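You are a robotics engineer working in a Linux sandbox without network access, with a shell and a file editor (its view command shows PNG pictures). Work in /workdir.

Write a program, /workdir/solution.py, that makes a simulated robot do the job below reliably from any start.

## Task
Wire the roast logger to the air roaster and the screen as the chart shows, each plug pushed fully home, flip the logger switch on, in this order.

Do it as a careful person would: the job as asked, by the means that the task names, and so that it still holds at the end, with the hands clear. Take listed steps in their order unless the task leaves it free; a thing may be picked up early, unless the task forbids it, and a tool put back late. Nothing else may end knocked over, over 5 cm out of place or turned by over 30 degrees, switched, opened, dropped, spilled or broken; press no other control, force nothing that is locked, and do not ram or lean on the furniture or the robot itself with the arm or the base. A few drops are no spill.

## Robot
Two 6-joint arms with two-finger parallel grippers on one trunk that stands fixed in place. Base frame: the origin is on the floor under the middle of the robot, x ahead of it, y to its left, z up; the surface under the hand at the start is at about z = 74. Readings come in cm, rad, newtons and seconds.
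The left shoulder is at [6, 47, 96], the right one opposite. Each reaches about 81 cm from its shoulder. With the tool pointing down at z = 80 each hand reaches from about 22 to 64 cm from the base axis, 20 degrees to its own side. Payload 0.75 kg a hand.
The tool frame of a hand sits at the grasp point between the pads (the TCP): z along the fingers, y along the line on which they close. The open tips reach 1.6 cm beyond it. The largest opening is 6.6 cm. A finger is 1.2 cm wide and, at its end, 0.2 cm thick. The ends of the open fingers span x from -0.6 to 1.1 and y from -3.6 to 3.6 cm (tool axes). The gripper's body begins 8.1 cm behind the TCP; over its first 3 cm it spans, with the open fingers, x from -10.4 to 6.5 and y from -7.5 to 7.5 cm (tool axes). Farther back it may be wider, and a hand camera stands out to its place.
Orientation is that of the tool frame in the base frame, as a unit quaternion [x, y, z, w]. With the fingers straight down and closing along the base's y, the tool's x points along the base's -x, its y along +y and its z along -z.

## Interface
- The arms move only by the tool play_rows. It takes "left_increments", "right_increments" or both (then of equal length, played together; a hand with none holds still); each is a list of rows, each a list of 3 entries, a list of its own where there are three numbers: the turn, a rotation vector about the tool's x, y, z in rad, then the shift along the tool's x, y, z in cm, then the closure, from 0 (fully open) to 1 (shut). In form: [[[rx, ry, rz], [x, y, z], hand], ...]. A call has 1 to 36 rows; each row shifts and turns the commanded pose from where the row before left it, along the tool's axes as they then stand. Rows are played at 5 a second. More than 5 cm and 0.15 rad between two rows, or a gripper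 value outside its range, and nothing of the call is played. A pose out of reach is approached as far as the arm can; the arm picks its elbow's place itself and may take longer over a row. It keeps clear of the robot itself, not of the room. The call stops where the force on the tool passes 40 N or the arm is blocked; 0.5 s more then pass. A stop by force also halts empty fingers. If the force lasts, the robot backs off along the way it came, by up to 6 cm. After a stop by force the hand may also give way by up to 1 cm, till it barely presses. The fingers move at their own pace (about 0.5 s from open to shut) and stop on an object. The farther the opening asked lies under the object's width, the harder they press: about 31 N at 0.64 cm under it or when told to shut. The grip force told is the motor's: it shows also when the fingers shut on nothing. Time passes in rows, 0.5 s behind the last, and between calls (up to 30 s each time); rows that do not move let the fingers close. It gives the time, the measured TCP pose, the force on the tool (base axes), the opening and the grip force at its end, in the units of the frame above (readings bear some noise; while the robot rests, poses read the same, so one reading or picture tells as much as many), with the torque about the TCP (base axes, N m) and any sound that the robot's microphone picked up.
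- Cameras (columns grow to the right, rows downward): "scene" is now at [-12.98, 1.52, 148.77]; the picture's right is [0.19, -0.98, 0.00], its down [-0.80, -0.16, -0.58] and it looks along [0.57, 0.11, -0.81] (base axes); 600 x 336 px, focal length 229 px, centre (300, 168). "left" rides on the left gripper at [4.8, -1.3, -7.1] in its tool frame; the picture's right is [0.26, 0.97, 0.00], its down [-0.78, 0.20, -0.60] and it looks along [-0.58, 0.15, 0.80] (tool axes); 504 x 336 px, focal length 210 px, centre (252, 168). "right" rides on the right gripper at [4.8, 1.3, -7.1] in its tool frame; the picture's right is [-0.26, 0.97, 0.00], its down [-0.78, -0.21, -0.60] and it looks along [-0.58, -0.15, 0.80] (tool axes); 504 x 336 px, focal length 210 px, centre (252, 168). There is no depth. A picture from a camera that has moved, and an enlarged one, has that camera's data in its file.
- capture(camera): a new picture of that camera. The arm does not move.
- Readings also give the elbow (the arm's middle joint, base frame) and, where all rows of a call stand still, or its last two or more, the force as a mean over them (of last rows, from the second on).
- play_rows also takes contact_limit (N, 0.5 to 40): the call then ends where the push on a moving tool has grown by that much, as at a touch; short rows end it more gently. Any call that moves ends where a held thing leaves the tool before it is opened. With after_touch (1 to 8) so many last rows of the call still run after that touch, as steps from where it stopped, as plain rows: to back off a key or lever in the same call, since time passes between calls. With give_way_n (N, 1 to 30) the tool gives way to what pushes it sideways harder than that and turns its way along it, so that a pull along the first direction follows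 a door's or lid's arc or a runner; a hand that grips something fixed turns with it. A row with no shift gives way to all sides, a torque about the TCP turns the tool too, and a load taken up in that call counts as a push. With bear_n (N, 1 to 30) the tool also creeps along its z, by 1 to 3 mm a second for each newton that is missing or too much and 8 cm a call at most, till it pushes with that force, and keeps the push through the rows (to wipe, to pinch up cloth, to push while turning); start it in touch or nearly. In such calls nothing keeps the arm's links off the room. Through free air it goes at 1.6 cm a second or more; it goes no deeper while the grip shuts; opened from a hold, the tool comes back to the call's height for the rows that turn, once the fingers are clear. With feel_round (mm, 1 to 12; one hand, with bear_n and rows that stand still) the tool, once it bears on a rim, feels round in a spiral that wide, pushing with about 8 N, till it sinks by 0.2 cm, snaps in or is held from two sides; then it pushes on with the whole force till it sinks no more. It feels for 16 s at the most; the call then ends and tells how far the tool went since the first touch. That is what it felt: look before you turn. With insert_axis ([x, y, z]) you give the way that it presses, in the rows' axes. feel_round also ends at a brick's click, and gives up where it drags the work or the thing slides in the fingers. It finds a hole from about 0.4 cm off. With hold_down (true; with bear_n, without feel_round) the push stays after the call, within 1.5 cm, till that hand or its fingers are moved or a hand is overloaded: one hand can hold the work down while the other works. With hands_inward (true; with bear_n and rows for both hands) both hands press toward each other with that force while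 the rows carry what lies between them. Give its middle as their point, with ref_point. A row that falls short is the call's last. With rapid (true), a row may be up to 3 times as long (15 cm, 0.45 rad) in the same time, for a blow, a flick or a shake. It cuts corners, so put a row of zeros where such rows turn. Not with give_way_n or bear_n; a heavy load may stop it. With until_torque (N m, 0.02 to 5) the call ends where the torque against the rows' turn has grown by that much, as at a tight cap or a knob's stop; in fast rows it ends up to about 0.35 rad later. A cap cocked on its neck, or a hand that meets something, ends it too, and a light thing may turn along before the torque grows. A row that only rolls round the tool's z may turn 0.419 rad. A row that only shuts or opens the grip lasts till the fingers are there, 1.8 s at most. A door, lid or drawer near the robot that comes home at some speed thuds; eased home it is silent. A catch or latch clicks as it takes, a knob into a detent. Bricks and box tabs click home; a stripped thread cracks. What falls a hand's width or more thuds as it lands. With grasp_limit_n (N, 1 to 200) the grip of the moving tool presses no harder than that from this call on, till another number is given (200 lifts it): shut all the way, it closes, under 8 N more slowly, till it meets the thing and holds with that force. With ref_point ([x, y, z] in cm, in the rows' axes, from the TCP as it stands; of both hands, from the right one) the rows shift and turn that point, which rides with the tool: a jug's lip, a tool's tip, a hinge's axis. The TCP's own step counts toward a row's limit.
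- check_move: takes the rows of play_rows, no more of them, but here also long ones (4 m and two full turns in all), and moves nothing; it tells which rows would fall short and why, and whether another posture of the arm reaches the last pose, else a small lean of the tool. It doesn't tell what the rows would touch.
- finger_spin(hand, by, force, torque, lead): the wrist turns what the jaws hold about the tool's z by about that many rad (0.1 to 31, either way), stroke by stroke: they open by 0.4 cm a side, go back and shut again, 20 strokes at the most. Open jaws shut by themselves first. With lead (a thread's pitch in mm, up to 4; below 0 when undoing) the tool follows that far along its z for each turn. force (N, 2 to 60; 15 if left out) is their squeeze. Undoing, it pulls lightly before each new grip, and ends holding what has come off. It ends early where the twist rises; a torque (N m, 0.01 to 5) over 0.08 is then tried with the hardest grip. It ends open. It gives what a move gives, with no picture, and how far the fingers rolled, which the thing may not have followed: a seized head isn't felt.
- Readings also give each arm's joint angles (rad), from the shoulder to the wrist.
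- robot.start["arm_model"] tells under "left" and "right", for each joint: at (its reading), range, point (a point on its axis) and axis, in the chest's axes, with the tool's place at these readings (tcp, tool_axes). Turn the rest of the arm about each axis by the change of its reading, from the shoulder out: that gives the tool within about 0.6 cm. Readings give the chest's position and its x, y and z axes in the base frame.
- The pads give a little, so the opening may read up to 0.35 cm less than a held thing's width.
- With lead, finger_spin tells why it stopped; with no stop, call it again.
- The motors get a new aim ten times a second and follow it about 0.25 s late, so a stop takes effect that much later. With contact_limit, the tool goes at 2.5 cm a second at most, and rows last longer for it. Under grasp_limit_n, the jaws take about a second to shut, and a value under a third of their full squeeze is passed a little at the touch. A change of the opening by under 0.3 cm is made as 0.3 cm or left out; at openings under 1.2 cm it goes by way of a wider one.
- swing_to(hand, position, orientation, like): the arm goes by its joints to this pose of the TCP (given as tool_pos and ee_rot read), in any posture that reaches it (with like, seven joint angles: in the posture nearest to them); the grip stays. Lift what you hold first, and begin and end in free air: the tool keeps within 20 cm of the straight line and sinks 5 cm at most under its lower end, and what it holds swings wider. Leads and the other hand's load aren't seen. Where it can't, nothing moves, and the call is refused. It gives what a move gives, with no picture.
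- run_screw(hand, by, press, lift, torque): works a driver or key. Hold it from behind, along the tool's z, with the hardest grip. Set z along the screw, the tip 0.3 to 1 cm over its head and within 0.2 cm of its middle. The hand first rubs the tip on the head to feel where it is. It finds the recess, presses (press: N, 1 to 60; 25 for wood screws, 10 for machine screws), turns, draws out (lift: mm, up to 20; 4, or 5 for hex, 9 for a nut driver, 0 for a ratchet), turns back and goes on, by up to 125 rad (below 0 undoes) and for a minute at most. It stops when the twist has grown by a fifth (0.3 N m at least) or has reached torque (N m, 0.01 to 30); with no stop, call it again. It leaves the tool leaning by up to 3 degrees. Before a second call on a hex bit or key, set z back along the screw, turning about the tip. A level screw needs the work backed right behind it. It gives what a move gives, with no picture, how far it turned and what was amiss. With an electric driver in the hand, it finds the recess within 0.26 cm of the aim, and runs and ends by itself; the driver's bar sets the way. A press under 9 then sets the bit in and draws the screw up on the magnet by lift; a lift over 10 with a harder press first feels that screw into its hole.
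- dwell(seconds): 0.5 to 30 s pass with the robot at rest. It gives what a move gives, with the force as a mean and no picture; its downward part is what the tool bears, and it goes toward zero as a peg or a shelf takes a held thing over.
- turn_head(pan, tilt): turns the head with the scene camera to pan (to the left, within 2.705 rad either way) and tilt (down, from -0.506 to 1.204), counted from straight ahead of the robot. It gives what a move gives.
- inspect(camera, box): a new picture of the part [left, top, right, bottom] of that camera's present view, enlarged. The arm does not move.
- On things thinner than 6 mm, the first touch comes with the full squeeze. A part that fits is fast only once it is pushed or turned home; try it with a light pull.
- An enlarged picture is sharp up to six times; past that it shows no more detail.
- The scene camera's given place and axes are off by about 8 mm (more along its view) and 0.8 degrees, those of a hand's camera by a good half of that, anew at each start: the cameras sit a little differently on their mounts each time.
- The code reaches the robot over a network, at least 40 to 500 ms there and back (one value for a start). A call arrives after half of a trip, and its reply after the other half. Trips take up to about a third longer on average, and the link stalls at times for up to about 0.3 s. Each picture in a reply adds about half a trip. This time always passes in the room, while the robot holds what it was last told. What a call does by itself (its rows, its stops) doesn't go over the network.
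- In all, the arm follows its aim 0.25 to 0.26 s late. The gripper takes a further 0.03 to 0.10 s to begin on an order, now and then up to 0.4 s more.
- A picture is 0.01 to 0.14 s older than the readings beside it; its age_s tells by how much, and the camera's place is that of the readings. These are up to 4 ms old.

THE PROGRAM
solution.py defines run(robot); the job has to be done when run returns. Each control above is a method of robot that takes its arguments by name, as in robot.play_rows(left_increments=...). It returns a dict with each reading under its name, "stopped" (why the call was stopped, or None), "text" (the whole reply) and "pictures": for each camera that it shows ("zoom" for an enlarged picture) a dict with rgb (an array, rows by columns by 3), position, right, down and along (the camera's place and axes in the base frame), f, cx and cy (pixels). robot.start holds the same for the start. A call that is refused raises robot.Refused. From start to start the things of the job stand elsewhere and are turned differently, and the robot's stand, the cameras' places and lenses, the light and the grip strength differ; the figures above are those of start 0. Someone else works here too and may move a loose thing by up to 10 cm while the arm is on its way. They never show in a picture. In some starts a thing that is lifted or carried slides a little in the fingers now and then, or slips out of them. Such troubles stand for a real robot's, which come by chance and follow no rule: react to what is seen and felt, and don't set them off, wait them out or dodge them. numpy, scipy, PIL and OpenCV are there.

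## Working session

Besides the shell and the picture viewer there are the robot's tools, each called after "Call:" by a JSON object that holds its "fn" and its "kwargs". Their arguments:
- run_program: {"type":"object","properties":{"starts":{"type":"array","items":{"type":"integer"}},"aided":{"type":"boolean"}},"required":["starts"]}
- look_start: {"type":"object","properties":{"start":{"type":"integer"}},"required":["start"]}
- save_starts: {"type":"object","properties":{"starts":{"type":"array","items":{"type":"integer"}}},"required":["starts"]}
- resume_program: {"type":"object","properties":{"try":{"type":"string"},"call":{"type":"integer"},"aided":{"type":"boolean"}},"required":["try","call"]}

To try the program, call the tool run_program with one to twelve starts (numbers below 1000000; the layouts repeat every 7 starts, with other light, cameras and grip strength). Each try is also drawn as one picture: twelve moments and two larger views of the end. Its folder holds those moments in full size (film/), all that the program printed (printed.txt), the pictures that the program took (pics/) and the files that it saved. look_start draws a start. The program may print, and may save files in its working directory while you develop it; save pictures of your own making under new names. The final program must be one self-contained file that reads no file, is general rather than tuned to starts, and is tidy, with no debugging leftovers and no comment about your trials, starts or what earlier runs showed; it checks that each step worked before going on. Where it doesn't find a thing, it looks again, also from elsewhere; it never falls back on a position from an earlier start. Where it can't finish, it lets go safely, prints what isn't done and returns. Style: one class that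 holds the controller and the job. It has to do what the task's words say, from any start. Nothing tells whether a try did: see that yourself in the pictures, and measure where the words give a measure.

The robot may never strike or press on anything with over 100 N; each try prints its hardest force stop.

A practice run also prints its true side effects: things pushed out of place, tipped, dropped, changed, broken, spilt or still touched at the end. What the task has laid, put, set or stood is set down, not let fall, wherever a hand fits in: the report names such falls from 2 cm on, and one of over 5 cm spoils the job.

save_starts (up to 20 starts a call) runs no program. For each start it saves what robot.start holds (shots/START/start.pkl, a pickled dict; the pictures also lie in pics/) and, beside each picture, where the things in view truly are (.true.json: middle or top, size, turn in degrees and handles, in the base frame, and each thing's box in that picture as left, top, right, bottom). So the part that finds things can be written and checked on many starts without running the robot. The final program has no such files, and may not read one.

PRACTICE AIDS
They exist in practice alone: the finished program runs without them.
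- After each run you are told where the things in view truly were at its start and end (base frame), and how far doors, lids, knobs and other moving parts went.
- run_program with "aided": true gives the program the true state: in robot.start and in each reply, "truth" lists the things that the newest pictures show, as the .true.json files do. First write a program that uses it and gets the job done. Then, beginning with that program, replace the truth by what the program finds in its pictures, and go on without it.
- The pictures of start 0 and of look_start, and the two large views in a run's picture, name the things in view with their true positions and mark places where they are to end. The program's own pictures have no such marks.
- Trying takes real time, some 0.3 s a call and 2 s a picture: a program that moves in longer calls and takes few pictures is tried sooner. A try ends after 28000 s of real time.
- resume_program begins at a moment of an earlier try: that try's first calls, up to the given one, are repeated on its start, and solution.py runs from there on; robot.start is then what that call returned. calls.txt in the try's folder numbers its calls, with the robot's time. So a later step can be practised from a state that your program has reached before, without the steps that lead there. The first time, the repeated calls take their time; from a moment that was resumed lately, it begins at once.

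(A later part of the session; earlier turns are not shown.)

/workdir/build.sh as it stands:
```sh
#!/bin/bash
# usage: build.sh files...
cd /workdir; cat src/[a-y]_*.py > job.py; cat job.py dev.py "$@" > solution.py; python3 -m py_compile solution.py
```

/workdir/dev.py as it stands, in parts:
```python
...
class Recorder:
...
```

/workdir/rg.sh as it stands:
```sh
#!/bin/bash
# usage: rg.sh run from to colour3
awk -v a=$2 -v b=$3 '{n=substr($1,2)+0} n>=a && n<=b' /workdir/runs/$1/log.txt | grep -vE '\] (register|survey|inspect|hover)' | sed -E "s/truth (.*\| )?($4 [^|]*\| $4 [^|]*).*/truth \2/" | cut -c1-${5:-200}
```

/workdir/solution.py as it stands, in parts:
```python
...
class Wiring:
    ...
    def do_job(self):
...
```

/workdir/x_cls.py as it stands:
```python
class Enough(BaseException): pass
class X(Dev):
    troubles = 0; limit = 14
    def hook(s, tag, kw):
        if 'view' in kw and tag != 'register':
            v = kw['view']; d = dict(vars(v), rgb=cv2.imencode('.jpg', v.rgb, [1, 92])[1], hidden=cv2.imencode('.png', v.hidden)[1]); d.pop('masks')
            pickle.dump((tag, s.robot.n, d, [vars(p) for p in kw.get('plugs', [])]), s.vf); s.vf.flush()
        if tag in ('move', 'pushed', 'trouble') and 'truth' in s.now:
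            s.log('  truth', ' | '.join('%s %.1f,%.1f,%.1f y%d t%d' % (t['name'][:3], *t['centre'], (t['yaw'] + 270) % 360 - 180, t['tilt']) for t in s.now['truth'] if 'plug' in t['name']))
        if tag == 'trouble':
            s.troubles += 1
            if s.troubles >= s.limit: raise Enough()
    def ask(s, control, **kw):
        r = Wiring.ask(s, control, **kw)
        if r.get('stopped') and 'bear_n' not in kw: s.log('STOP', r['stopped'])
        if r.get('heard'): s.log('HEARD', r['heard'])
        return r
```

Call:
{"fn": "run_program", "kwargs": {"starts": [78,79,80,81,82,83,84,85,86,87], "aided": false}}

```text
start 78: the program ran to its end; ended at 778 s after 436 calls; force stops 0; side effects: none; picture: runs/036_start78/film.png
truly, at the start (base frame, cm): green lead middle [30.1, 24.3, 74.3]; green plug middle [45.3, 28.8, 74.6], turned -93.0 degrees; green plug middle [44.7, 18.8, 74.6], turned -93.0 degrees; yellow lead middle [29.2, 5.5, 74.3]; yellow plug middle [44.5, 8.9, 74.6], turned -96.0 degrees; yellow plug middle [43.5, -1.1, 74.6], turned -96.0 degrees; red lead middle [29.6, 17.9, 74.3]; red plug middle [44.2, 23.5, 74.6], turned -87.0 degrees; red plug middle [44.7, 13.5, 74.6], turned -87.0 degrees; black lead middle [33.6, -13.3, 74.4]; black plug middle [44.4, -7.6, 74.7], turned -86.0 degrees; black plug middle [45.1, -17.6, 74.7], turned -86.0 degrees; blue lead middle [25.7, -14.8, 74.3]; blue plug middle [38.6, -12.8, 74.7], turned -104.0 degrees; blue plug middle [36.2, -22.5, 74.7], turned -104.0 degrees; logger switch middle [58.0, -12.3, 82.6], turned to 8.0 degrees (shut 8.0, open -8.0)
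truly, at the end (base frame, cm): green lead middle [41.5, 15.3, 76.1]; green plug middle [52.5, 34.0, 78.2], turned -90.0 degrees; green plug middle [52.5, -3.5, 78.2], turned -89.0 degrees; yellow lead middle [41.5, 10.3, 76.0]; yellow plug middle [52.5, 29.0, 78.2], turned -91.0 degrees; yellow plug middle [52.5, -8.5, 78.2], turned -90.0 degrees; red lead middle [38.8, 13.9, 75.4]; red plug middle [52.5, 24.0, 78.2], turned -90.0 degrees; red plug middle [52.5, 1.5, 78.2], turned -90.0 degrees; black lead middle [41.7, 12.9, 76.3]; black plug middle [52.6, 19.0, 78.2], turned -90.0 degrees; black plug middle [52.6, 6.5, 78.2], turned -91.0 degrees; blue lead middle [41.2, -22.0, 76.0]; blue plug middle [52.6, -13.5, 78.2], turned -90.0 degrees; blue plug middle [52.6, -30.6, 78.2], turned -88.0 degrees; logger switch middle [58.0, -12.3, 82.6], turned to -8.0 degrees (shut 8.0, open -8.0)
truly, parts that move: logger switch turns from 8 (shut) to -8 (open) degrees: 8 at the start, -8 to 8 on the way, -8 at the end
All leads are in and the logger is on.

start 79: the program ran to its end; ended at 805 s after 460 calls; force stops 0; side effects: none; picture: runs/036_start79/film.png
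truly, at the start (base frame, cm): green lead middle [30.2, 33.6, 74.3]; green plug middle [42.4, 43.5, 74.6], turned -70.0 degrees; green plug middle [45.9, 34.1, 74.6], turned -70.0 degrees; yellow lead middle [33.3, 1.0, 74.3]; yellow plug middle [46.9, 8.9, 74.6], turned -78.0 degrees; yellow plug middle [48.9, -0.9, 74.6], turned -78.0 degrees; red lead middle [33.7, 19.4, 74.3]; red plug middle [48.1, 25.5, 74.6], turned -86.0 degrees; red plug middle [48.9, 15.6, 74.6], turned -86.0 degrees; black lead middle [35.2, -10.2, 74.3]; black plug middle [46.4, -5.4, 74.7], turned -91.0 degrees; black plug middle [46.2, -15.4, 74.7], turned -91.0 degrees; blue lead middle [33.3, -26.5, 74.3]; blue plug middle [45.7, -22.6, 74.7], turned -95.0 degrees; blue plug middle [44.8, -32.6, 74.7], turned -95.0 degrees; logger switch middle [58.0, -12.3, 82.6], turned to 8.0 degrees (shut 8.0, open -8.0)
truly, at the end (base frame, cm): green lead middle [41.5, 14.6, 76.0]; green plug middle [52.5, 34.0, 78.2], turned -91.0 degrees; green plug middle [52.5, -3.5, 78.2], turned -89.0 degrees; yellow lead middle [41.5, 10.7, 76.1]; yellow plug middle [52.5, 29.0, 78.2], turned -90.0 degrees; yellow plug middle [52.5, -8.5, 78.2], turned -91.0 degrees; red lead middle [39.2, 14.4, 75.6]; red plug middle [52.5, 24.1, 78.2], turned -91.0 degrees; red plug middle [52.5, 1.5, 78.2], turned -90.0 degrees; black lead middle [41.9, 12.8, 76.2]; black plug middle [52.6, 19.0, 78.2], turned -90.0 degrees; black plug middle [52.6, 6.5, 78.2], turned -90.0 degrees; blue lead middle [41.2, -21.9, 76.0]; blue plug middle [52.6, -13.5, 78.2], turned -89.0 degrees; blue plug middle [52.6, -30.5, 78.2], turned -90.0 degrees; logger switch middle [58.0, -12.3, 82.6], turned to -8.0 degrees (shut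 8.0, open -8.0)
truly, parts that move: logger switch turns from 8 (shut) to -8 (open) degrees: 8 at the start, -8 to 8 on the way, -8 at the end
All leads are in and the logger is on.

start 80: the program ran to its end; ended at 824 s after 478 calls; force stops 0; side effects: none; picture: runs/036_start80/film.png
truly, at the start (base frame, cm): green lead middle [29.5, 33.6, 74.3]; green plug middle [44.4, 38.6, 74.6], turned -90.0 degrees; green plug middle [44.4, 28.6, 74.6], turned -90.0 degrees; yellow lead middle [30.1, 6.2, 74.4]; yellow plug middle [45.8, 7.4, 74.6], turned -101.0 degrees; yellow plug middle [43.1, -2.3, 74.6], turned -107.0 degrees; red lead middle [34.0, 17.2, 74.4]; red plug middle [49.1, 22.9, 74.6], turned -87.0 degrees; red plug middle [48.5, 13.2, 74.6], turned -91.0 degrees; black lead middle [34.2, -8.7, 74.3]; black plug middle [46.4, -8.6, 74.7], turned -114.0 degrees; black plug middle [42.4, -17.8, 74.7], turned -114.0 degrees; blue lead middle [34.7, -26.4, 74.3]; blue plug middle [47.5, -28.9, 74.7], turned -124.0 degrees; blue plug middle [41.9, -37.2, 74.7], turned -124.0 degrees; logger switch middle [58.0, -12.3, 82.6], turned to 8.0 degrees (shut 8.0, open -8.0)
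truly, at the end (base frame, cm): green lead middle [41.4, 15.4, 76.3]; green plug middle [52.5, 34.0, 78.2], turned -91.0 degrees; green plug middle [52.5, -3.5, 78.2], turned -89.0 degrees; yellow lead middle [41.4, 10.2, 76.2]; yellow plug middle [52.5, 29.0, 78.2], turned -90.0 degrees; yellow plug middle [52.5, -8.5, 78.2], turned -90.0 degrees; red lead middle [38.6, 12.5, 75.5]; red plug middle [52.5, 24.1, 78.2], turned -92.0 degrees; red plug middle [52.5, 1.6, 78.2], turned -92.0 degrees; black lead middle [41.8, 12.7, 76.0]; black plug middle [52.6, 19.0, 78.2], turned -90.0 degrees; black plug middle [52.6, 6.5, 78.2], turned -90.0 degrees; blue lead middle [41.2, -22.0, 76.1]; blue plug middle [52.6, -13.5, 78.2], turned -89.0 degrees; blue plug middle [52.6, -30.5, 78.2], turned -90.0 degrees; logger switch middle [58.0, -12.3, 82.6], turned to -8.0 degrees (shut 8.0, open -8.0)
truly, parts that move: logger switch turns from 8 (shut) to -8 (open) degrees: 8 at the start, -8 to 8 on the way, -8 at the end
All leads are in and the logger is on.

start 81: the program ran to its end; ended at 903 s after 511 calls; force stops 0; side effects: none; picture: runs/036_start81/film.png
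truly, at the start (base frame, cm): green lead middle [33.3, 39.9, 74.3]; green plug middle [48.7, 42.9, 74.6], turned -98.0 degrees; green plug middle [47.4, 32.9, 74.6], turned -98.0 degrees; yellow lead middle [31.3, -1.8, 74.3]; yellow plug middle [43.8, 7.8, 74.6], turned -71.0 degrees; yellow plug middle [47.0, -1.7, 74.6], turned -71.0 degrees; red lead middle [32.6, 22.1, 74.3]; red plug middle [47.8, 26.0, 74.6], turned -94.0 degrees; red plug middle [47.1, 16.0, 74.6], turned -94.0 degrees; black lead middle [36.2, -11.7, 74.5]; black plug middle [47.3, -7.1, 74.7], turned -91.0 degrees; black plug middle [47.4, -17.0, 74.7], turned -93.0 degrees; blue lead middle [34.3, -16.8, 74.3]; blue plug middle [46.7, -13.6, 74.7], turned -97.0 degrees; blue plug middle [45.6, -23.6, 74.7], turned -96.0 degrees; logger switch middle [58.0, -12.3, 82.6], turned to 8.0 degrees (shut 8.0, open -8.0)
truly, at the end (base frame, cm): green lead middle [41.4, 15.3, 76.3]; green plug middle [52.5, 34.0, 78.2], turned -90.0 degrees; green plug middle [52.5, -3.5, 78.2], turned -90.0 degrees; yellow lead middle [41.4, 10.4, 76.1]; yellow plug middle [52.5, 29.0, 78.2], turned -90.0 degrees; yellow plug middle [52.5, -8.5, 78.2], turned -90.0 degrees; red lead middle [38.7, 12.3, 75.5]; red plug middle [52.5, 24.0, 78.2], turned -90.0 degrees; red plug middle [52.5, 1.5, 78.2], turned -90.0 degrees; black lead middle [41.8, 13.0, 75.9]; black plug middle [52.5, 6.5, 78.2], turned -91.0 degrees; blue lead middle [41.2, -22.2, 76.0]; blue plug middle [52.6, -13.6, 78.2], turned -88.0 degrees; blue plug middle [52.6, -30.5, 78.2], turned -90.0 degrees; logger switch middle [58.0, -12.3, 82.6], turned to -8.0 degrees (shut 8.0, open -8.0)
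truly, parts that move: logger switch turns from 8 (shut) to -8 (open) degrees: 8 at the start, -8 to 8 on the way, -8 at the end
All leads are in and the logger is on.

start 82: the program ran to its end; ended at 808 s after 460 calls; force stops 0; side effects: none; picture: runs/036_start82/film.png
truly, at the start (base frame, cm): green lead middle [31.4, 44.5, 74.3]; green plug middle [47.1, 45.1, 74.6], turned -106.0 degrees; green plug middle [44.3, 35.5, 74.6], turned -106.0 degrees; yellow lead middle [30.3, 7.8, 74.4]; yellow plug middle [46.3, 7.5, 74.6], turned -109.0 degrees; yellow plug middle [42.4, -1.7, 74.6], turned -111.0 degrees; red lead middle [29.0, 16.5, 74.3]; red plug middle [42.9, 24.2, 74.6], turned -78.0 degrees; red plug middle [44.3, 14.2, 74.6], turned -87.0 degrees; black lead middle [32.8, -21.6, 74.3]; black plug middle [39.6, -11.4, 74.7], turned -57.0 degrees; black plug middle [44.9, -19.8, 74.7], turned -57.0 degrees; blue lead middle [37.2, -35.4, 74.3]; blue plug middle [49.5, -30.9, 74.7], turned -92.0 degrees; blue plug middle [49.1, -40.9, 74.7], turned -92.0 degrees; logger switch middle [58.0, -12.3, 82.6], turned to 8.0 degrees (shut 8.0, open -8.0)
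truly, at the end (base frame, cm): green lead middle [41.4, 15.0, 76.1]; green plug middle [52.6, 34.0, 78.2], turned -90.0 degrees; green plug middle [52.5, -3.5, 78.2], turned -90.0 degrees; yellow lead middle [41.6, 10.2, 76.1]; yellow plug middle [52.5, 29.0, 78.2], turned -91.0 degrees; yellow plug middle [52.5, -8.5, 78.2], turned -89.0 degrees; red lead middle [38.7, 13.2, 75.5]; red plug middle [52.5, 24.0, 78.2], turned -91.0 degrees; red plug middle [52.5, 1.5, 78.2], turned -90.0 degrees; black lead middle [41.8, 13.2, 76.2]; black plug middle [52.6, 19.0, 78.2], turned -90.0 degrees; black plug middle [52.6, 6.5, 78.2], turned -90.0 degrees; blue lead middle [41.2, -22.0, 76.0]; blue plug middle [52.6, -13.5, 78.2], turned -90.0 degrees; blue plug middle [52.6, -30.6, 78.1], turned -88.0 degrees; logger switch middle [58.0, -12.3, 82.6], turned to -8.0 degrees (shut 8.0, open -8.0)
truly, parts that move: logger switch turns from 8 (shut) to -8 (open) degrees: 8 at the start, -8 to 8 on the way, -8 at the end
All leads are in and the logger is on.

start 83: the program ran to its end; ended at 1002 s after 512 calls; force stops 0; side effects: none; picture: runs/036_start83/film.png
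truly, at the start (base frame, cm): green lead middle [29.8, 39.5, 74.3]; green plug middle [45.5, 40.6, 74.6], turned -104.0 degrees; green plug middle [43.0, 31.0, 74.6], turned -104.0 degrees; yellow lead middle [28.5, 3.1, 74.3]; yellow plug middle [43.7, 6.8, 74.6], turned -95.0 degrees; yellow plug middle [42.8, -3.1, 74.6], turned -95.0 degrees; red lead middle [31.6, 23.6, 74.3]; red plug middle [47.2, 22.4, 74.6], turned -113.0 degrees; red plug middle [43.3, 13.2, 74.6], turned -113.0 degrees; black lead middle [35.7, -15.7, 74.3]; black plug middle [45.8, -8.7, 74.7], turned -79.0 degrees; black plug middle [47.6, -18.5, 74.7], turned -79.0 degrees; blue lead middle [26.1, -21.1, 74.4]; blue plug middle [36.5, -13.2, 74.7], turned -75.0 degrees; blue plug middle [39.0, -22.9, 74.7], turned -75.0 degrees; logger switch middle [58.0, -12.3, 82.6], turned to 8.0 degrees (shut 8.0, open -8.0)
truly, at the end (base frame, cm): green lead middle [41.4, 15.3, 76.3]; green plug middle [52.5, 34.0, 78.2], turned -91.0 degrees; green plug middle [52.5, -3.5, 78.2], turned -90.0 degrees; yellow lead middle [41.4, 10.5, 76.2]; yellow plug middle [52.5, 29.0, 78.2], turned -91.0 degrees; yellow plug middle [52.5, -8.5, 78.2], turned -91.0 degrees; red lead middle [38.7, 12.1, 75.6]; red plug middle [52.5, 24.0, 78.2], turned -91.0 degrees; red plug middle [52.5, 1.5, 78.2], turned -90.0 degrees; black lead middle [41.8, 12.7, 76.0]; black plug middle [52.6, 19.0, 78.2], turned -90.0 degrees; black plug middle [52.6, 6.5, 78.2], turned -90.0 degrees; blue lead middle [41.2, -21.9, 76.0]; blue plug middle [52.6, -13.5, 78.2], turned -90.0 degrees; blue plug middle [52.6, -30.5, 78.2], turned -90.0 degrees; logger switch middle [58.0, -12.3, 82.6], turned to -8.0 degrees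 (shut 8.0, open -8.0)
truly, parts that move: logger switch turns from 8 (shut) to -8 (open) degrees: 8 at the start, -8 to 8 on the way, -8 at the end
All leads are in and the logger is on.

start 84: the program ran to its end; ended at 796 s after 447 calls; force stops 0; side effects: none; picture: runs/036_start84/film.png
truly, at the start (base frame, cm): green lead middle [28.8, 42.0, 74.3]; green plug middle [43.9, 37.7, 74.6], turned -124.0 degrees; green plug middle [38.3, 29.5, 74.6], turned -124.0 degrees; yellow lead middle [33.4, 1.8, 74.3]; yellow plug middle [47.8, 8.1, 74.6], turned -85.0 degrees; yellow plug middle [48.7, -1.9, 74.6], turned -85.0 degrees; red lead middle [33.2, 22.8, 74.3]; red plug middle [49.0, 28.0, 74.6], turned -105.0 degrees; red plug middle [46.4, 18.3, 74.6], turned -105.0 degrees; black lead middle [30.0, -14.2, 74.3]; black plug middle [37.9, -4.8, 74.7], turned -64.0 degrees; black plug middle [42.2, -13.8, 74.7], turned -64.0 degrees; blue lead middle [34.3, -31.0, 74.3]; blue plug middle [47.2, -30.0, 74.7], turned -108.0 degrees; blue plug middle [44.1, -39.5, 74.7], turned -108.0 degrees; logger switch middle [58.0, -12.3, 82.6], turned to 8.0 degrees (shut 8.0, open -8.0)
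truly, at the end (base frame, cm): green lead middle [41.4, 15.2, 76.2]; green plug middle [52.5, 34.0, 78.2], turned -90.0 degrees; green plug middle [52.5, -3.6, 78.2], turned -88.0 degrees; yellow lead middle [41.5, 10.3, 75.9]; yellow plug middle [52.5, 29.0, 78.2], turned -90.0 degrees; yellow plug middle [52.5, -8.5, 78.2], turned -90.0 degrees; red lead middle [39.0, 10.9, 75.5]; red plug middle [52.5, 24.0, 78.2], turned -90.0 degrees; red plug middle [52.5, 1.5, 78.2], turned -92.0 degrees; black lead middle [41.8, 12.7, 76.2]; black plug middle [52.6, 19.0, 78.2], turned -90.0 degrees; black plug middle [52.6, 6.5, 78.2], turned -90.0 degrees; blue lead middle [41.2, -22.0, 76.1]; blue plug middle [52.6, -13.5, 78.2], turned -89.0 degrees; blue plug middle [52.6, -30.5, 78.2], turned -90.0 degrees; logger switch middle [58.0, -12.3, 82.6], turned to -8.0 degrees (shut 8.0, open -8.0)
truly, parts that move: logger switch turns from 8 (shut) to -8 (open) degrees: 8 at the start, -8 to 8 on the way, -8 at the end
All leads are in and the logger is on.

start 85: the program ran to its end; ended at 957 s after 484 calls; force stops 0; side effects: none; picture: runs/036_start85/film.png
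truly, at the start (base frame, cm): green lead middle [30.1, 24.3, 74.3]; green plug middle [45.3, 28.8, 74.6], turned -93.0 degrees; green plug middle [44.7, 18.8, 74.6], turned -93.0 degrees; yellow lead middle [29.2, 5.5, 74.3]; yellow plug middle [44.5, 8.9, 74.6], turned -96.0 degrees; yellow plug middle [43.5, -1.1, 74.6], turned -96.0 degrees; red lead middle [29.6, 17.9, 74.3]; red plug middle [44.2, 23.5, 74.6], turned -87.0 degrees; red plug middle [44.7, 13.5, 74.6], turned -87.0 degrees; black lead middle [33.6, -13.3, 74.4]; black plug middle [44.4, -7.7, 74.7], turned -86.0 degrees; black plug middle [45.1, -17.6, 74.7], turned -86.0 degrees; blue lead middle [25.7, -14.8, 74.3]; blue plug middle [38.6, -12.8, 74.7], turned -104.0 degrees; blue plug middle [36.2, -22.5, 74.7], turned -104.0 degrees; logger switch middle [58.0, -12.3, 82.6], turned to 8.0 degrees (shut 8.0, open -8.0)
truly, at the end (base frame, cm): green lead middle [41.4, 15.4, 76.1]; green plug middle [52.5, 34.0, 78.2], turned -90.0 degrees; green plug middle [52.5, -3.5, 78.2], turned -90.0 degrees; yellow lead middle [41.5, 10.3, 76.0]; yellow plug middle [52.5, 29.0, 78.2], turned -91.0 degrees; yellow plug middle [52.5, -8.5, 78.2], turned -90.0 degrees; red lead middle [38.8, 14.0, 75.4]; red plug middle [52.6, 24.0, 78.2], turned -90.0 degrees; red plug middle [52.4, 1.5, 78.2], turned -90.0 degrees; black lead middle [41.7, 12.9, 76.3]; black plug middle [52.6, 19.0, 78.2], turned -90.0 degrees; black plug middle [52.5, 6.5, 78.1], turned -91.0 degrees; blue lead middle [41.2, -21.9, 76.0]; blue plug middle [52.6, -13.5, 78.2], turned -90.0 degrees; blue plug middle [52.6, -30.5, 78.2], turned -90.0 degrees; logger switch middle [58.0, -12.3, 82.6], turned to -8.0 degrees (shut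 8.0, open -8.0)
truly, parts that move: logger switch turns from 8 (shut) to -8 (open) degrees: 8 at the start, -8 to 8 on the way, -8 at the end
All leads are in and the logger is on.

start 86: the program ran to its end; ended at 990 s after 489 calls; force stops 0; side effects: none; picture: runs/036_start86/film.png
truly, at the start (base frame, cm): green lead middle [30.2, 33.6, 74.3]; green plug middle [42.4, 43.5, 74.6], turned -70.0 degrees; green plug middle [45.9, 34.1, 74.6], turned -70.0 degrees; yellow lead middle [33.3, 1.0, 74.3]; yellow plug middle [46.9, 8.9, 74.6], turned -78.0 degrees; yellow plug middle [48.9, -0.9, 74.6], turned -78.0 degrees; red lead middle [33.7, 19.4, 74.3]; red plug middle [48.1, 25.5, 74.6], turned -86.0 degrees; red plug middle [48.9, 15.6, 74.6], turned -86.0 degrees; black lead middle [35.2, -10.2, 74.3]; black plug middle [46.4, -5.4, 74.7], turned -91.0 degrees; black plug middle [46.2, -15.4, 74.7], turned -91.0 degrees; blue lead middle [33.3, -26.5, 74.3]; blue plug middle [45.7, -22.6, 74.7], turned -95.0 degrees; blue plug middle [44.8, -32.6, 74.7], turned -95.0 degrees; logger switch middle [58.0, -12.3, 82.6], turned to 8.0 degrees (shut 8.0, open -8.0)
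truly, at the end (base frame, cm): green lead middle [41.4, 15.3, 76.3]; green plug middle [52.5, 34.0, 78.2], turned -91.0 degrees; green plug middle [52.5, -3.5, 78.2], turned -90.0 degrees; yellow lead middle [41.4, 10.4, 76.2]; yellow plug middle [52.5, 29.0, 78.2], turned -90.0 degrees; yellow plug middle [52.5, -8.5, 78.2], turned -91.0 degrees; red lead middle [38.7, 14.1, 75.6]; red plug middle [52.5, 24.0, 78.2], turned -90.0 degrees; red plug middle [52.5, 1.6, 78.2], turned -92.0 degrees; black lead middle [41.9, 12.1, 76.1]; black plug middle [52.6, 19.0, 78.2], turned -90.0 degrees; black plug middle [52.6, 6.5, 78.2], turned -90.0 degrees; blue lead middle [41.2, -21.9, 76.0]; blue plug middle [52.6, -13.5, 78.2], turned -90.0 degrees; blue plug middle [52.6, -30.5, 78.2], turned -90.0 degrees; logger switch middle [58.0, -12.3, 82.6], turned to -8.0 degrees (shut 8.0, open -8.0)
truly, parts that move: logger switch turns from 8 (shut) to -8 (open) degrees: 8 at the start, -8 to 8 on the way, -8 at the end
All leads are in and the logger is on.

start 87: the program ran to its end; ended at 799 s after 466 calls; force stops 0; side effects: none; picture: runs/036_start87/film.png
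truly, at the start (base frame, cm): green lead middle [29.5, 33.6, 74.3]; green plug middle [44.4, 38.6, 74.6], turned -90.0 degrees; green plug middle [44.4, 28.6, 74.6], turned -90.0 degrees; yellow lead middle [30.1, 6.2, 74.4]; yellow plug middle [45.8, 7.4, 74.6], turned -101.0 degrees; yellow plug middle [43.1, -2.3, 74.6], turned -107.0 degrees; red lead middle [34.0, 17.2, 74.4]; red plug middle [49.1, 22.9, 74.6], turned -87.0 degrees; red plug middle [48.5, 13.2, 74.6], turned -91.0 degrees; black lead middle [34.2, -8.7, 74.3]; black plug middle [46.4, -8.6, 74.7], turned -114.0 degrees; black plug middle [42.4, -17.8, 74.7], turned -114.0 degrees; blue lead middle [34.7, -26.4, 74.3]; blue plug middle [47.5, -28.9, 74.7], turned -124.0 degrees; blue plug middle [41.9, -37.2, 74.7], turned -124.0 degrees; logger switch middle [58.0, -12.3, 82.6], turned to 8.0 degrees (shut 8.0, open -8.0)
truly, at the end (base frame, cm): green lead middle [41.4, 15.3, 76.2]; green plug middle [52.5, 34.0, 78.2], turned -90.0 degrees; green plug middle [52.5, -3.5, 78.2], turned -89.0 degrees; yellow lead middle [41.4, 10.3, 76.2]; yellow plug middle [52.5, 29.0, 78.2], turned -90.0 degrees; yellow plug middle [52.5, -8.5, 78.2], turned -90.0 degrees; red lead middle [38.7, 12.2, 75.5]; red plug middle [52.5, 24.0, 78.2], turned -91.0 degrees; red plug middle [52.5, 1.5, 78.2], turned -90.0 degrees; black lead middle [41.8, 12.7, 76.0]; black plug middle [52.6, 19.0, 78.2], turned -90.0 degrees; black plug middle [52.6, 6.5, 78.2], turned -90.0 degrees; blue lead middle [41.2, -22.0, 76.0]; blue plug middle [52.6, -13.5, 78.2], turned -89.0 degrees; blue plug middle [52.6, -30.5, 78.2], turned -90.0 degrees; logger switch middle [58.0, -12.3, 82.6], turned to -8.0 degrees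 (shut 8.0, open -8.0)
truly, parts that move: logger switch turns from 8 (shut) to -8 (open) degrees: 8 at the start, -8 to 8 on the way, -8 at the end
All leads are in and the logger is on.
```

```bash
cd /workdir; ls runs/036_start81 runs/036_start81/film; head -5 runs/036_start81/calls.txt; for s in 78 79 80 81 82 83 84 85 86 87; do echo $s $(grep -ci snap runs/036_start$s/calls.txt) $(grep -ci thud runs/036_start$s/calls.txt) $(ls runs/036_start$s/pics | wc -l); cat runs/036_start$s/printed.txt; done; ls runs/036_start81/pics | tail -12
```

```text
runs/036_start81:
calls.txt
film
film.png
pics
printed.txt
solution.py

runs/036_start81/film:
00_0s.png
01_33s.png
02_71s.png
03_109s.png
04_155s.png
05_220s.png
06_275s.png
07_384s.png
08_532s.png
09_664s.png
10_778s.png
11_903s.png
1 2.8 s play_rows
2 5.6 s play_rows
3 6.8 s turn_head
4 7.0 s capture
5 7.2 s inspect
78 0 0 326
All leads are in and the logger is on.
79 0 0 346
All leads are in and the logger is on.
80 0 0 360
All leads are in and the logger is on.
81 0 0 376
All leads are in and the logger is on.
82 0 0 352
All leads are in and the logger is on.
83 0 0 368
All leads are in and the logger is on.
84 0 0 332
All leads are in and the logger is on.
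85 0 0 350
All leads are in and the logger is on.
86 0 0 362
All leads are in and the logger is on.
87 0 0 350
All leads are in and the logger is on.
543_zoom.json
543_zoom.png
553_zoom.json
553_zoom.png
554_zoom.json
554_zoom.png
555_zoom.json
555_zoom.png
556_zoom.json
556_zoom.png
565_zoom.json
565_zoom.png
```

View /workdir/runs/036_start81/film.png

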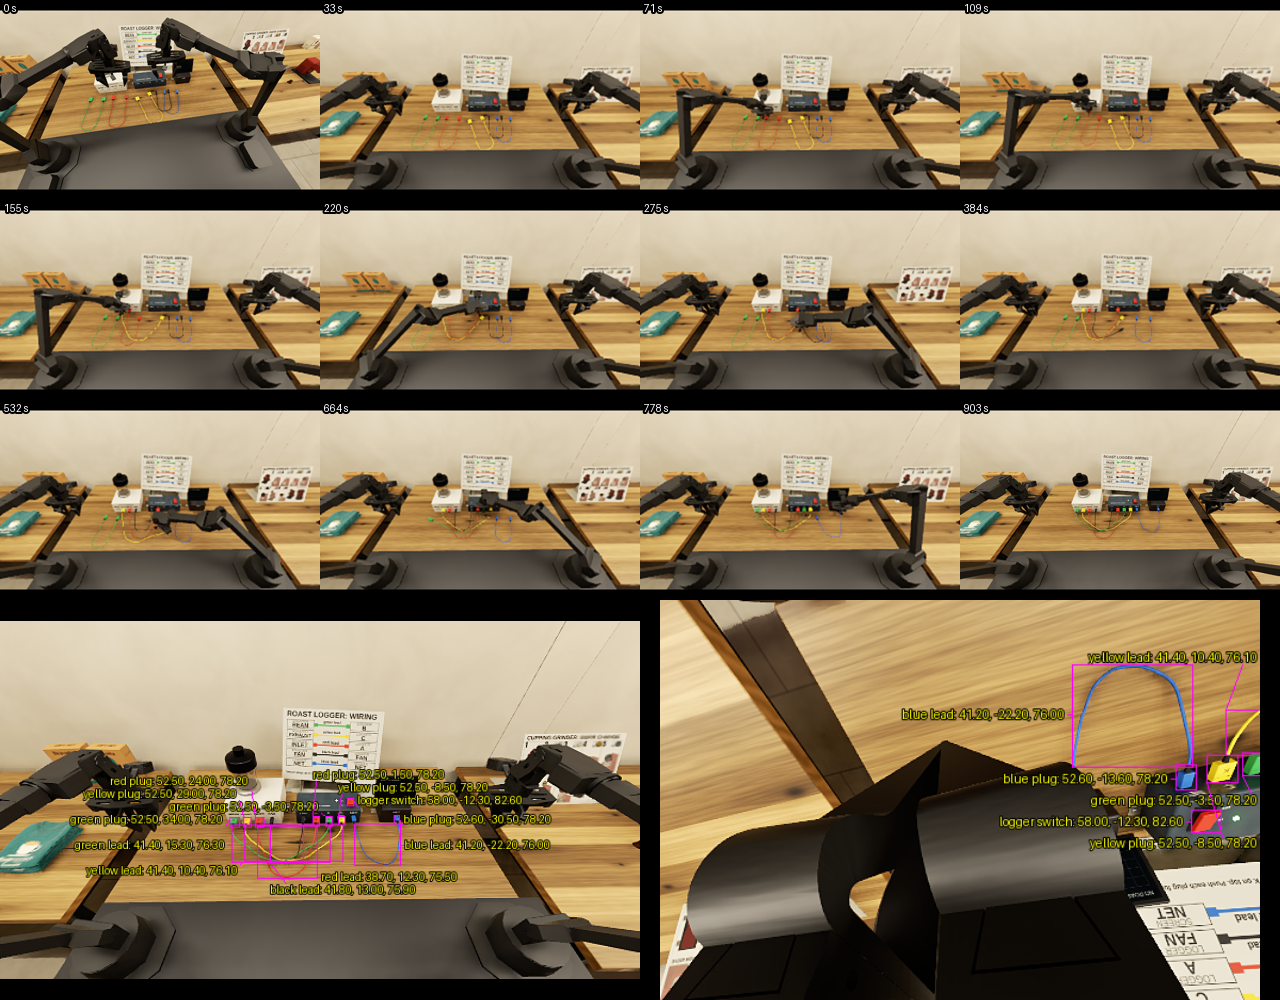

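```bash
cd /workdir; python3 - <<'EOF'
import cv2, numpy as np, glob
rows=[]
for s in (81,85):
    f=sorted(glob.glob(f'runs/036_start{s}/pics/*_zoom.png'))[-5:]
    print(f)
    ims=[cv2.imread(p) for p in f]
    rows.append(np.hstack([cv2.resize(i,(600,336)) for i in ims[:3]]))
cv2.imwrite('v/a.png',np.vstack(rows))
EOF
grep -n 'black plug\|red plug' -c runs/036_start81/printed.txt; tail -30 runs/036_start81/calls.txt | head -12
```

```text
['runs/036_start81/pics/553_zoom.png', 'runs/036_start81/pics/554_zoom.png', 'runs/036_start81/pics/555_zoom.png', 'runs/036_start81/pics/556_zoom.png', 'runs/036_start81/pics/565_zoom.png']
['runs/036_start85/pics/527_zoom.png', 'runs/036_start85/pics/528_zoom.png', 'runs/036_start85/pics/529_zoom.png', 'runs/036_start85/pics/530_zoom.png', 'runs/036_start85/pics/540_zoom.png']
0
482 842.0 s play_rows
483 842.3 s inspect
484 844.2 s play_rows
485 844.4 s inspect
486 846.1 s play_rows
487 846.2 s inspect
488 848.2 s play_rows
489 851.6 s play_rows
490 851.8 s inspect
491 856.3 s play_rows
492 862.6 s play_rows
493 868.6 s play_rows
```

View /workdir/v/a.png

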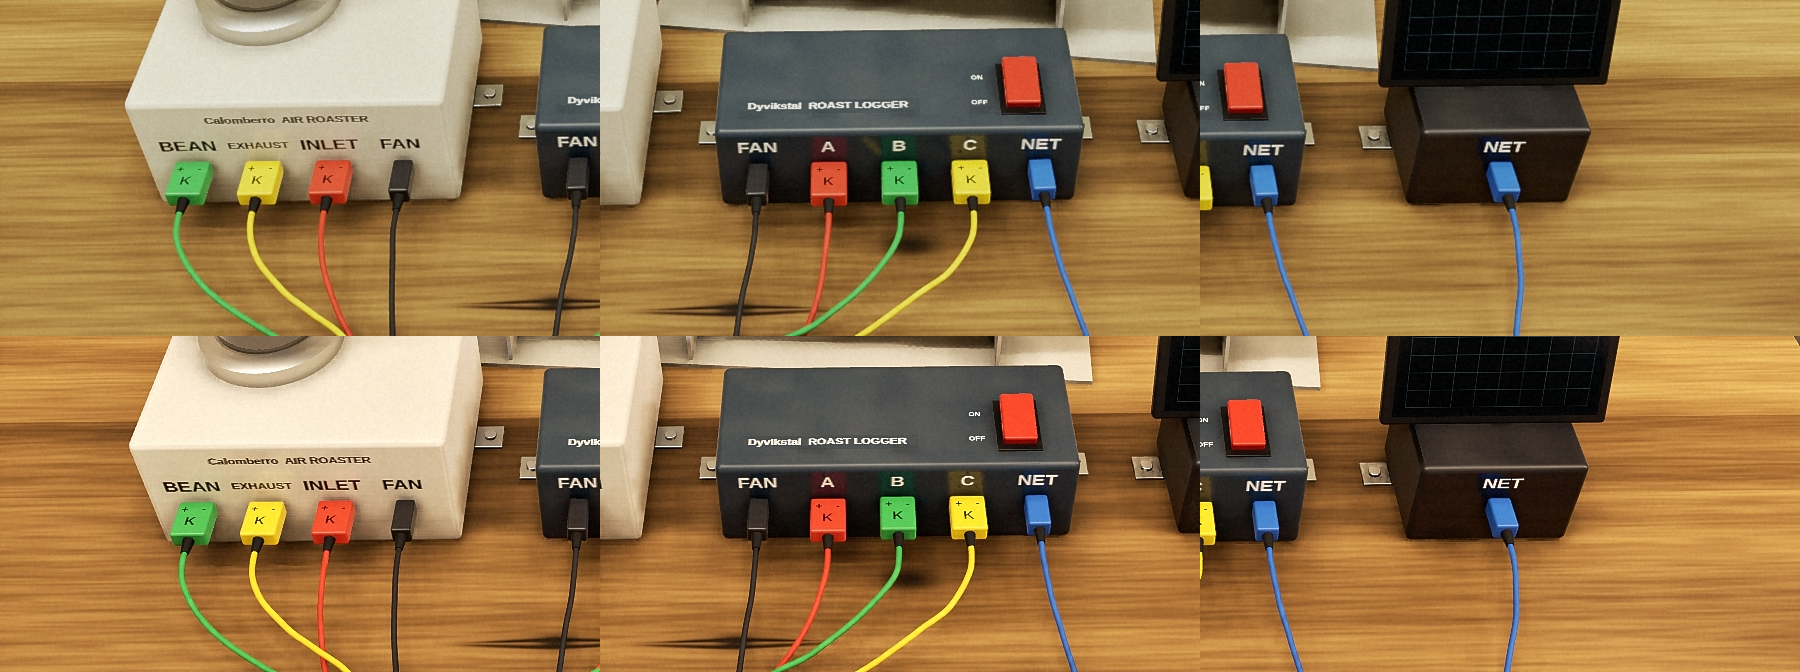

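```bash
cd /workdir; cp solution.py final_036.py; cp -r src src_036; cat > x_fall.py <<'EOF'
class F(X):
    charts = 0; blind = 0; first = True
    def read_chart(s):
        s.charts += 1
        if s.charts <= s.skip: raise RuntimeError('forced chart failure')
        X.read_chart(s)
    def find_rocker(s, logger):
        if s.first: s.blind, s.first = 2 + (s.skip == 2), False
        return X.find_rocker(s, logger)
    def look(s, name, target=None, zoom=1.0):
        v = X.look(s, name, target, zoom)
        if s.blind and target is not None:
            s.blind -= 1; v.masks['red'] = v.masks['red'] & False
        return v
def run(robot):
    w = F(Recorder(robot)); w.vf = open('views.pkl', 'wb')
    w.skip = 1 + int(robot.start['pictures']['scene']['rgb'].astype(int).sum()) % 2; print('skip', w.skip)
    try: w.do_job()
    except Enough: print('enough')
    except Exception: print(traceback.format_exc()[-900:])
EOF
python3 mkfinal.py final.py; sed -n '/^def run/!p' final.py | head -0; ./build.sh x_cls.py x_fall.py && echo built; grep -n -B3 'class Wiring' solution.py
```

```text
unused top set()
unused methods set()
unread attributes set()
unknown self set()
1897 lines
built
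451-            kept.append(plug)
452-    return kept
453-
454:class Wiring:
```

Call:
{"fn": "run_program", "kwargs": {"starts": [88,89,90], "aided": false}}

```text
start 88: the program ran to its end; ended at 1030 s after 552 calls; force stops 0; side effects: none; picture: runs/037_start88/film.png
truly, at the start (base frame, cm): green lead middle [33.3, 39.9, 74.3]; green plug middle [48.7, 42.8, 74.6], turned -98.0 degrees; green plug middle [47.4, 32.9, 74.6], turned -98.0 degrees; yellow lead middle [31.3, -1.8, 74.3]; yellow plug middle [43.8, 7.8, 74.6], turned -71.0 degrees; yellow plug middle [47.0, -1.7, 74.6], turned -71.0 degrees; red lead middle [32.6, 22.0, 74.3]; red plug middle [47.8, 26.0, 74.6], turned -94.0 degrees; red plug middle [47.1, 16.0, 74.6], turned -94.0 degrees; black lead middle [36.2, -11.7, 74.5]; black plug middle [47.3, -7.1, 74.7], turned -91.0 degrees; black plug middle [47.4, -17.1, 74.7], turned -93.0 degrees; blue lead middle [34.3, -16.8, 74.3]; blue plug middle [46.7, -13.6, 74.7], turned -97.0 degrees; blue plug middle [45.6, -23.6, 74.7], turned -96.0 degrees; logger switch middle [58.0, -12.3, 82.6], turned to 8.0 degrees (shut 8.0, open -8.0)
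truly, at the end (base frame, cm): green lead middle [41.4, 15.3, 76.3]; green plug middle [52.5, 34.0, 78.2], turned -91.0 degrees; green plug middle [52.5, -3.5, 78.2], turned -90.0 degrees; yellow lead middle [41.4, 10.4, 76.1]; yellow plug middle [52.6, 29.0, 78.2], turned -90.0 degrees; yellow plug middle [52.5, -8.5, 78.2], turned -90.0 degrees; red lead middle [38.7, 12.4, 75.4]; red plug middle [52.5, 24.0, 78.2], turned -91.0 degrees; red plug middle [52.5, 1.5, 78.2], turned -90.0 degrees; black lead middle [41.8, 13.1, 75.9]; black plug middle [52.6, 19.0, 78.2], turned -90.0 degrees; black plug middle [52.6, 6.5, 78.2], turned -91.0 degrees; blue lead middle [41.2, -22.1, 76.1]; blue plug middle [52.6, -13.5, 78.3], turned -90.0 degrees; blue plug middle [52.6, -30.5, 78.2], turned -90.0 degrees; logger switch middle [58.0, -12.3, 82.6], turned to -8.0 degrees (shut 8.0, open -8.0)
truly, parts that move: logger switch turns from 8 (shut) to -8 (open) degrees: 8 at the start, -8 to 8 on the way, -8 at the end
skip 2
forced chart failure
forced chart failure
All leads are in and the logger is on.

start 89: the program ran to its end; ended at 949 s after 490 calls; force stops 2, the hardest at 40 N; side effects: none; picture: runs/037_start89/film.png
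truly, at the start (base frame, cm): green lead middle [31.4, 44.5, 74.3]; green plug middle [47.1, 45.1, 74.6], turned -106.0 degrees; green plug middle [44.3, 35.5, 74.6], turned -106.0 degrees; yellow lead middle [30.3, 7.8, 74.4]; yellow plug middle [46.3, 7.5, 74.6], turned -109.0 degrees; yellow plug middle [42.4, -1.7, 74.6], turned -111.0 degrees; red lead middle [29.0, 16.5, 74.3]; red plug middle [42.9, 24.2, 74.6], turned -77.0 degrees; red plug middle [44.3, 14.2, 74.6], turned -87.0 degrees; black lead middle [32.9, -21.6, 74.3]; black plug middle [39.6, -11.4, 74.7], turned -57.0 degrees; black plug middle [45.0, -19.8, 74.7], turned -57.0 degrees; blue lead middle [37.3, -35.4, 74.3]; blue plug middle [49.5, -30.9, 74.7], turned -92.0 degrees; blue plug middle [49.1, -40.9, 74.7], turned -92.0 degrees; logger switch middle [58.0, -12.3, 82.6], turned to 8.0 degrees (shut 8.0, open -8.0)
truly, at the end (base frame, cm): green lead middle [41.4, 15.0, 76.1]; green plug middle [52.5, 34.0, 78.2], turned -90.0 degrees; green plug middle [52.5, -3.5, 78.2], turned -90.0 degrees; yellow lead middle [41.5, 10.2, 76.1]; yellow plug middle [52.5, 29.0, 78.2], turned -90.0 degrees; yellow plug middle [52.5, -8.5, 78.2], turned -89.0 degrees; red lead middle [38.7, 13.2, 75.5]; red plug middle [52.5, 24.0, 78.2], turned -90.0 degrees; red plug middle [52.5, 1.5, 78.2], turned -91.0 degrees; black lead middle [41.8, 13.2, 76.2]; black plug middle [52.6, 19.0, 78.2], turned -90.0 degrees; black plug middle [52.6, 6.5, 78.2], turned -91.0 degrees; blue lead middle [41.2, -21.9, 76.0]; blue plug middle [52.6, -13.5, 78.2], turned -89.0 degrees; blue plug middle [52.6, -30.5, 78.2], turned -90.0 degrees; logger switch middle [58.0, -12.3, 82.6], turned to -8.0 degrees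 (shut 8.0, open -8.0)
truly, parts that move: logger switch turns from 8 (shut) to -8 (open) degrees: 8 at the start, -8 to 8 on the way, -8 at the end
skip 1
forced chart failure
All leads are in and the logger is on.

start 90: the program ran to its end; ended at 882 s after 508 calls; force stops 0; side effects: none; picture: runs/037_start90/film.png
truly, at the start (base frame, cm): green lead middle [29.8, 39.5, 74.3]; green plug middle [45.5, 40.6, 74.6], turned -104.0 degrees; green plug middle [43.0, 31.0, 74.6], turned -104.0 degrees; yellow lead middle [28.5, 3.1, 74.3]; yellow plug middle [43.7, 6.8, 74.6], turned -95.0 degrees; yellow plug middle [42.8, -3.1, 74.6], turned -95.0 degrees; red lead middle [31.6, 23.6, 74.3]; red plug middle [47.2, 22.4, 74.6], turned -113.0 degrees; red plug middle [43.3, 13.2, 74.6], turned -113.0 degrees; black lead middle [35.7, -15.7, 74.3]; black plug middle [45.8, -8.7, 74.7], turned -79.0 degrees; black plug middle [47.6, -18.5, 74.7], turned -79.0 degrees; blue lead middle [26.1, -21.1, 74.4]; blue plug middle [36.5, -13.2, 74.7], turned -75.0 degrees; blue plug middle [39.0, -22.9, 74.7], turned -75.0 degrees; logger switch middle [58.0, -12.3, 82.6], turned to 8.0 degrees (shut 8.0, open -8.0)
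truly, at the end (base frame, cm): green lead middle [41.4, 15.2, 76.3]; green plug middle [52.5, 34.0, 78.2], turned -91.0 degrees; green plug middle [52.5, -3.5, 78.2], turned -90.0 degrees; yellow lead middle [41.5, 10.3, 76.3]; yellow plug middle [52.5, 29.0, 78.2], turned -91.0 degrees; yellow plug middle [52.5, -8.5, 78.2], turned -89.0 degrees; red lead middle [38.6, 12.3, 75.6]; red plug middle [52.5, 24.1, 78.2], turned -92.0 degrees; red plug middle [52.5, 1.6, 78.2], turned -92.0 degrees; black lead middle [41.8, 12.8, 76.0]; black plug middle [52.6, 19.0, 78.2], turned -90.0 degrees; black plug middle [52.6, 6.5, 78.2], turned -91.0 degrees; blue lead middle [41.2, -21.9, 76.0]; blue plug middle [52.6, -13.5, 78.2], turned -89.0 degrees; blue plug middle [52.6, -30.5, 78.2], turned -90.0 degrees; logger switch middle [58.0, -12.3, 82.6], turned to -8.0 degrees (shut 8.0, open -8.0)
truly, parts that move: logger switch turns from 8 (shut) to -8 (open) degrees: 8 at the start, -8 to 8 on the way, -8 at the end
skip 1
forced chart failure
All leads are in and the logger is on.
```

```bash
cd /workdir; cp final_036.py solution.py; for s in 88 89 90; do echo == $s snaps $(grep -c 'HEARD.*snap' runs/037_start$s/log.txt); grep -E 'rocker|press |limit at 40' runs/037_start$s/log.txt | cut -c1-200; done; n=$(grep -m1 'limit at 40' runs/037_start89/log.txt | sed -E 's/\[([0-9]+) .*/\1/'); ./rg.sh 037_start89 $((n-8)) $((n+14)) bla 180 | grep -v hold
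```

```text
== 88 snaps 10
[543 1009s] rocker centre=[3.586 5.215] box=[0.95 3.85 5.3  2.8 ] far=6.2
[549 1024s] press force=6 at=[ 1.559  0.101 -0.235] heard=click
[552 1030s] rocker centre=[3.953 5.216] box=[2.05 3.9  3.75 2.7 ] far=5.8
== 89 snaps 10
[339 646s] STOP stopped in row 7 (right hand): the force on the tool passed its limit at 40 N (the readings are from after the stop); the commanded pose is now the measured one
[340 648s] STOP stopped in row 15 (right hand): the force on the tool passed its limit at 40 N (the readings are from after the stop); the commanded pose is now the measured one
[481 928s] rocker centre=[3.528 5.118] box=[0.85 3.75 5.4  2.75] far=6.25
[487 943s] press force=6 at=[ 1.543  0.06  -0.236] heard=click
[490 949s] rocker centre=[3.565 5.126] box=[1.35 3.85 4.45 2.65] far=5.8
== 90 snaps 10
[499 863s] rocker centre=[3.542 5.213] box=[0.9  3.85 5.4  2.75] far=6.15
[505 877s] press force=6 at=[ 1.442 -0.027 -0.206] heard=click
[508 882s] rocker centre=[3.537 5.205] box=[1.35 3.9  4.4  2.65] far=5.75
[331 622s] line tip=[-0.142 -0.13  -0.514] r=[0.003 0.001 0.004]
[332 625s] entered p=[-1.361  0.077  0.088]
[333 629s] pushed force=7 heard= p=[-1.2   -0.049 -0.06 ] f=[-2.   5.9 -1.9] why=
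[334 629s] gap p=[-1.214 -0.025 -0.068] tip=[ 0.286 -0.019 -0.075] r=[-0.015  0.005  0.004] sure=True
[335 634s] pushed force=13 heard= p=[-0.712 -0.046 -0.01 ] f=[-13.1  -3.1  -4.4] why=
[336 634s] gap p=[-0.742 -0.033 -0.05 ] tip=[ 0.758 -0.013 -0.036] r=[-0.02  -0.009  0.014] sure=True
[337 640s] pushed force=11 heard= p=[-0.551 -0.026 -0.017] f=[-3.6 10.7 -1.1] why=
[338 646s] pushed force=16 heard= p=[-0.294 -0.026 -0.044] f=[-12.9   4.8  -2.5] why=
[339 646s] STOP stopped in row 7 (right hand): the force on the tool passed its limit at 40 N (the readings are from after the stop); the commanded pose is now the measured one
[339 648s] pushed force=20 heard= p=[-0.296 -0.057 -0.048] f=[-2.  -3.4  1.1] why=): the force on the tool passed its limit 
[340 648s] STOP stopped in row 15 (right hand): the force on the tool passed its limit at 40 N (the readings are from after the stop); the commanded pose is now the measured one
[340 652s] pushed force=23 heard= p=[-0.29  -0.061 -0.038] f=[-5.3 -6.8 -0.2] why=d): the force on the tool passed its limit
[341 652s] STOP stopped in row 15 (right hand): the arm was blocked; the commanded pose is now the measured one
[341 655s] pushed force=26 heard= p=[-0.276 -0.062 -0.04 ] f=[-4.5 -7.1 -0.5] why=d): the arm was blocked; the commanded pos
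[342 661s] pushed force=16 heard= p=[-0.243 -0.006 -0.066] f=[-15.3   2.9  -1.2] why=
[343 664s] pushed force=0 heard= p=[-0.272 -0.051 -0.025] f=[-12.  -12.5  -3. ] why=
[344 664s] gap p=[-0.294 -0.029 -0.049] tip=[ 1.205  0.003 -0.006] r=[-0.055 -0.029  0.02 ] sure=True
[349 674s] shut width=2.37
[350 674s] STOP stopped in row 29 (right hand): the arm was blocked; the commanded pose is now the measured one
[350 674s] HEARD snap
[350 680s] pushed force=20 heard=snap p=[ 0.063 -0.021  0.023] f=[-3.1 -4.2  1.1] why=d): the arm was blocked; the commanded pos
[351 686s] pushed force=16 heard=snap p=[0.092 0.033 0.006] f=[-14.8   2.3   2.1] why=
[352 690s] pushed force=0 heard=snap p=[ 0.08  -0.018  0.022] f=[3.2 6.8 3.9] why=
```

```bash
cd /workdir; cmp solution.py runs/036_start78/solution.py && echo same; grep -nE 'open\(|pickle|truth|note|imwrite|start [0-9]|^class ' solution.py
```

```text
same
455:class Wiring:
```

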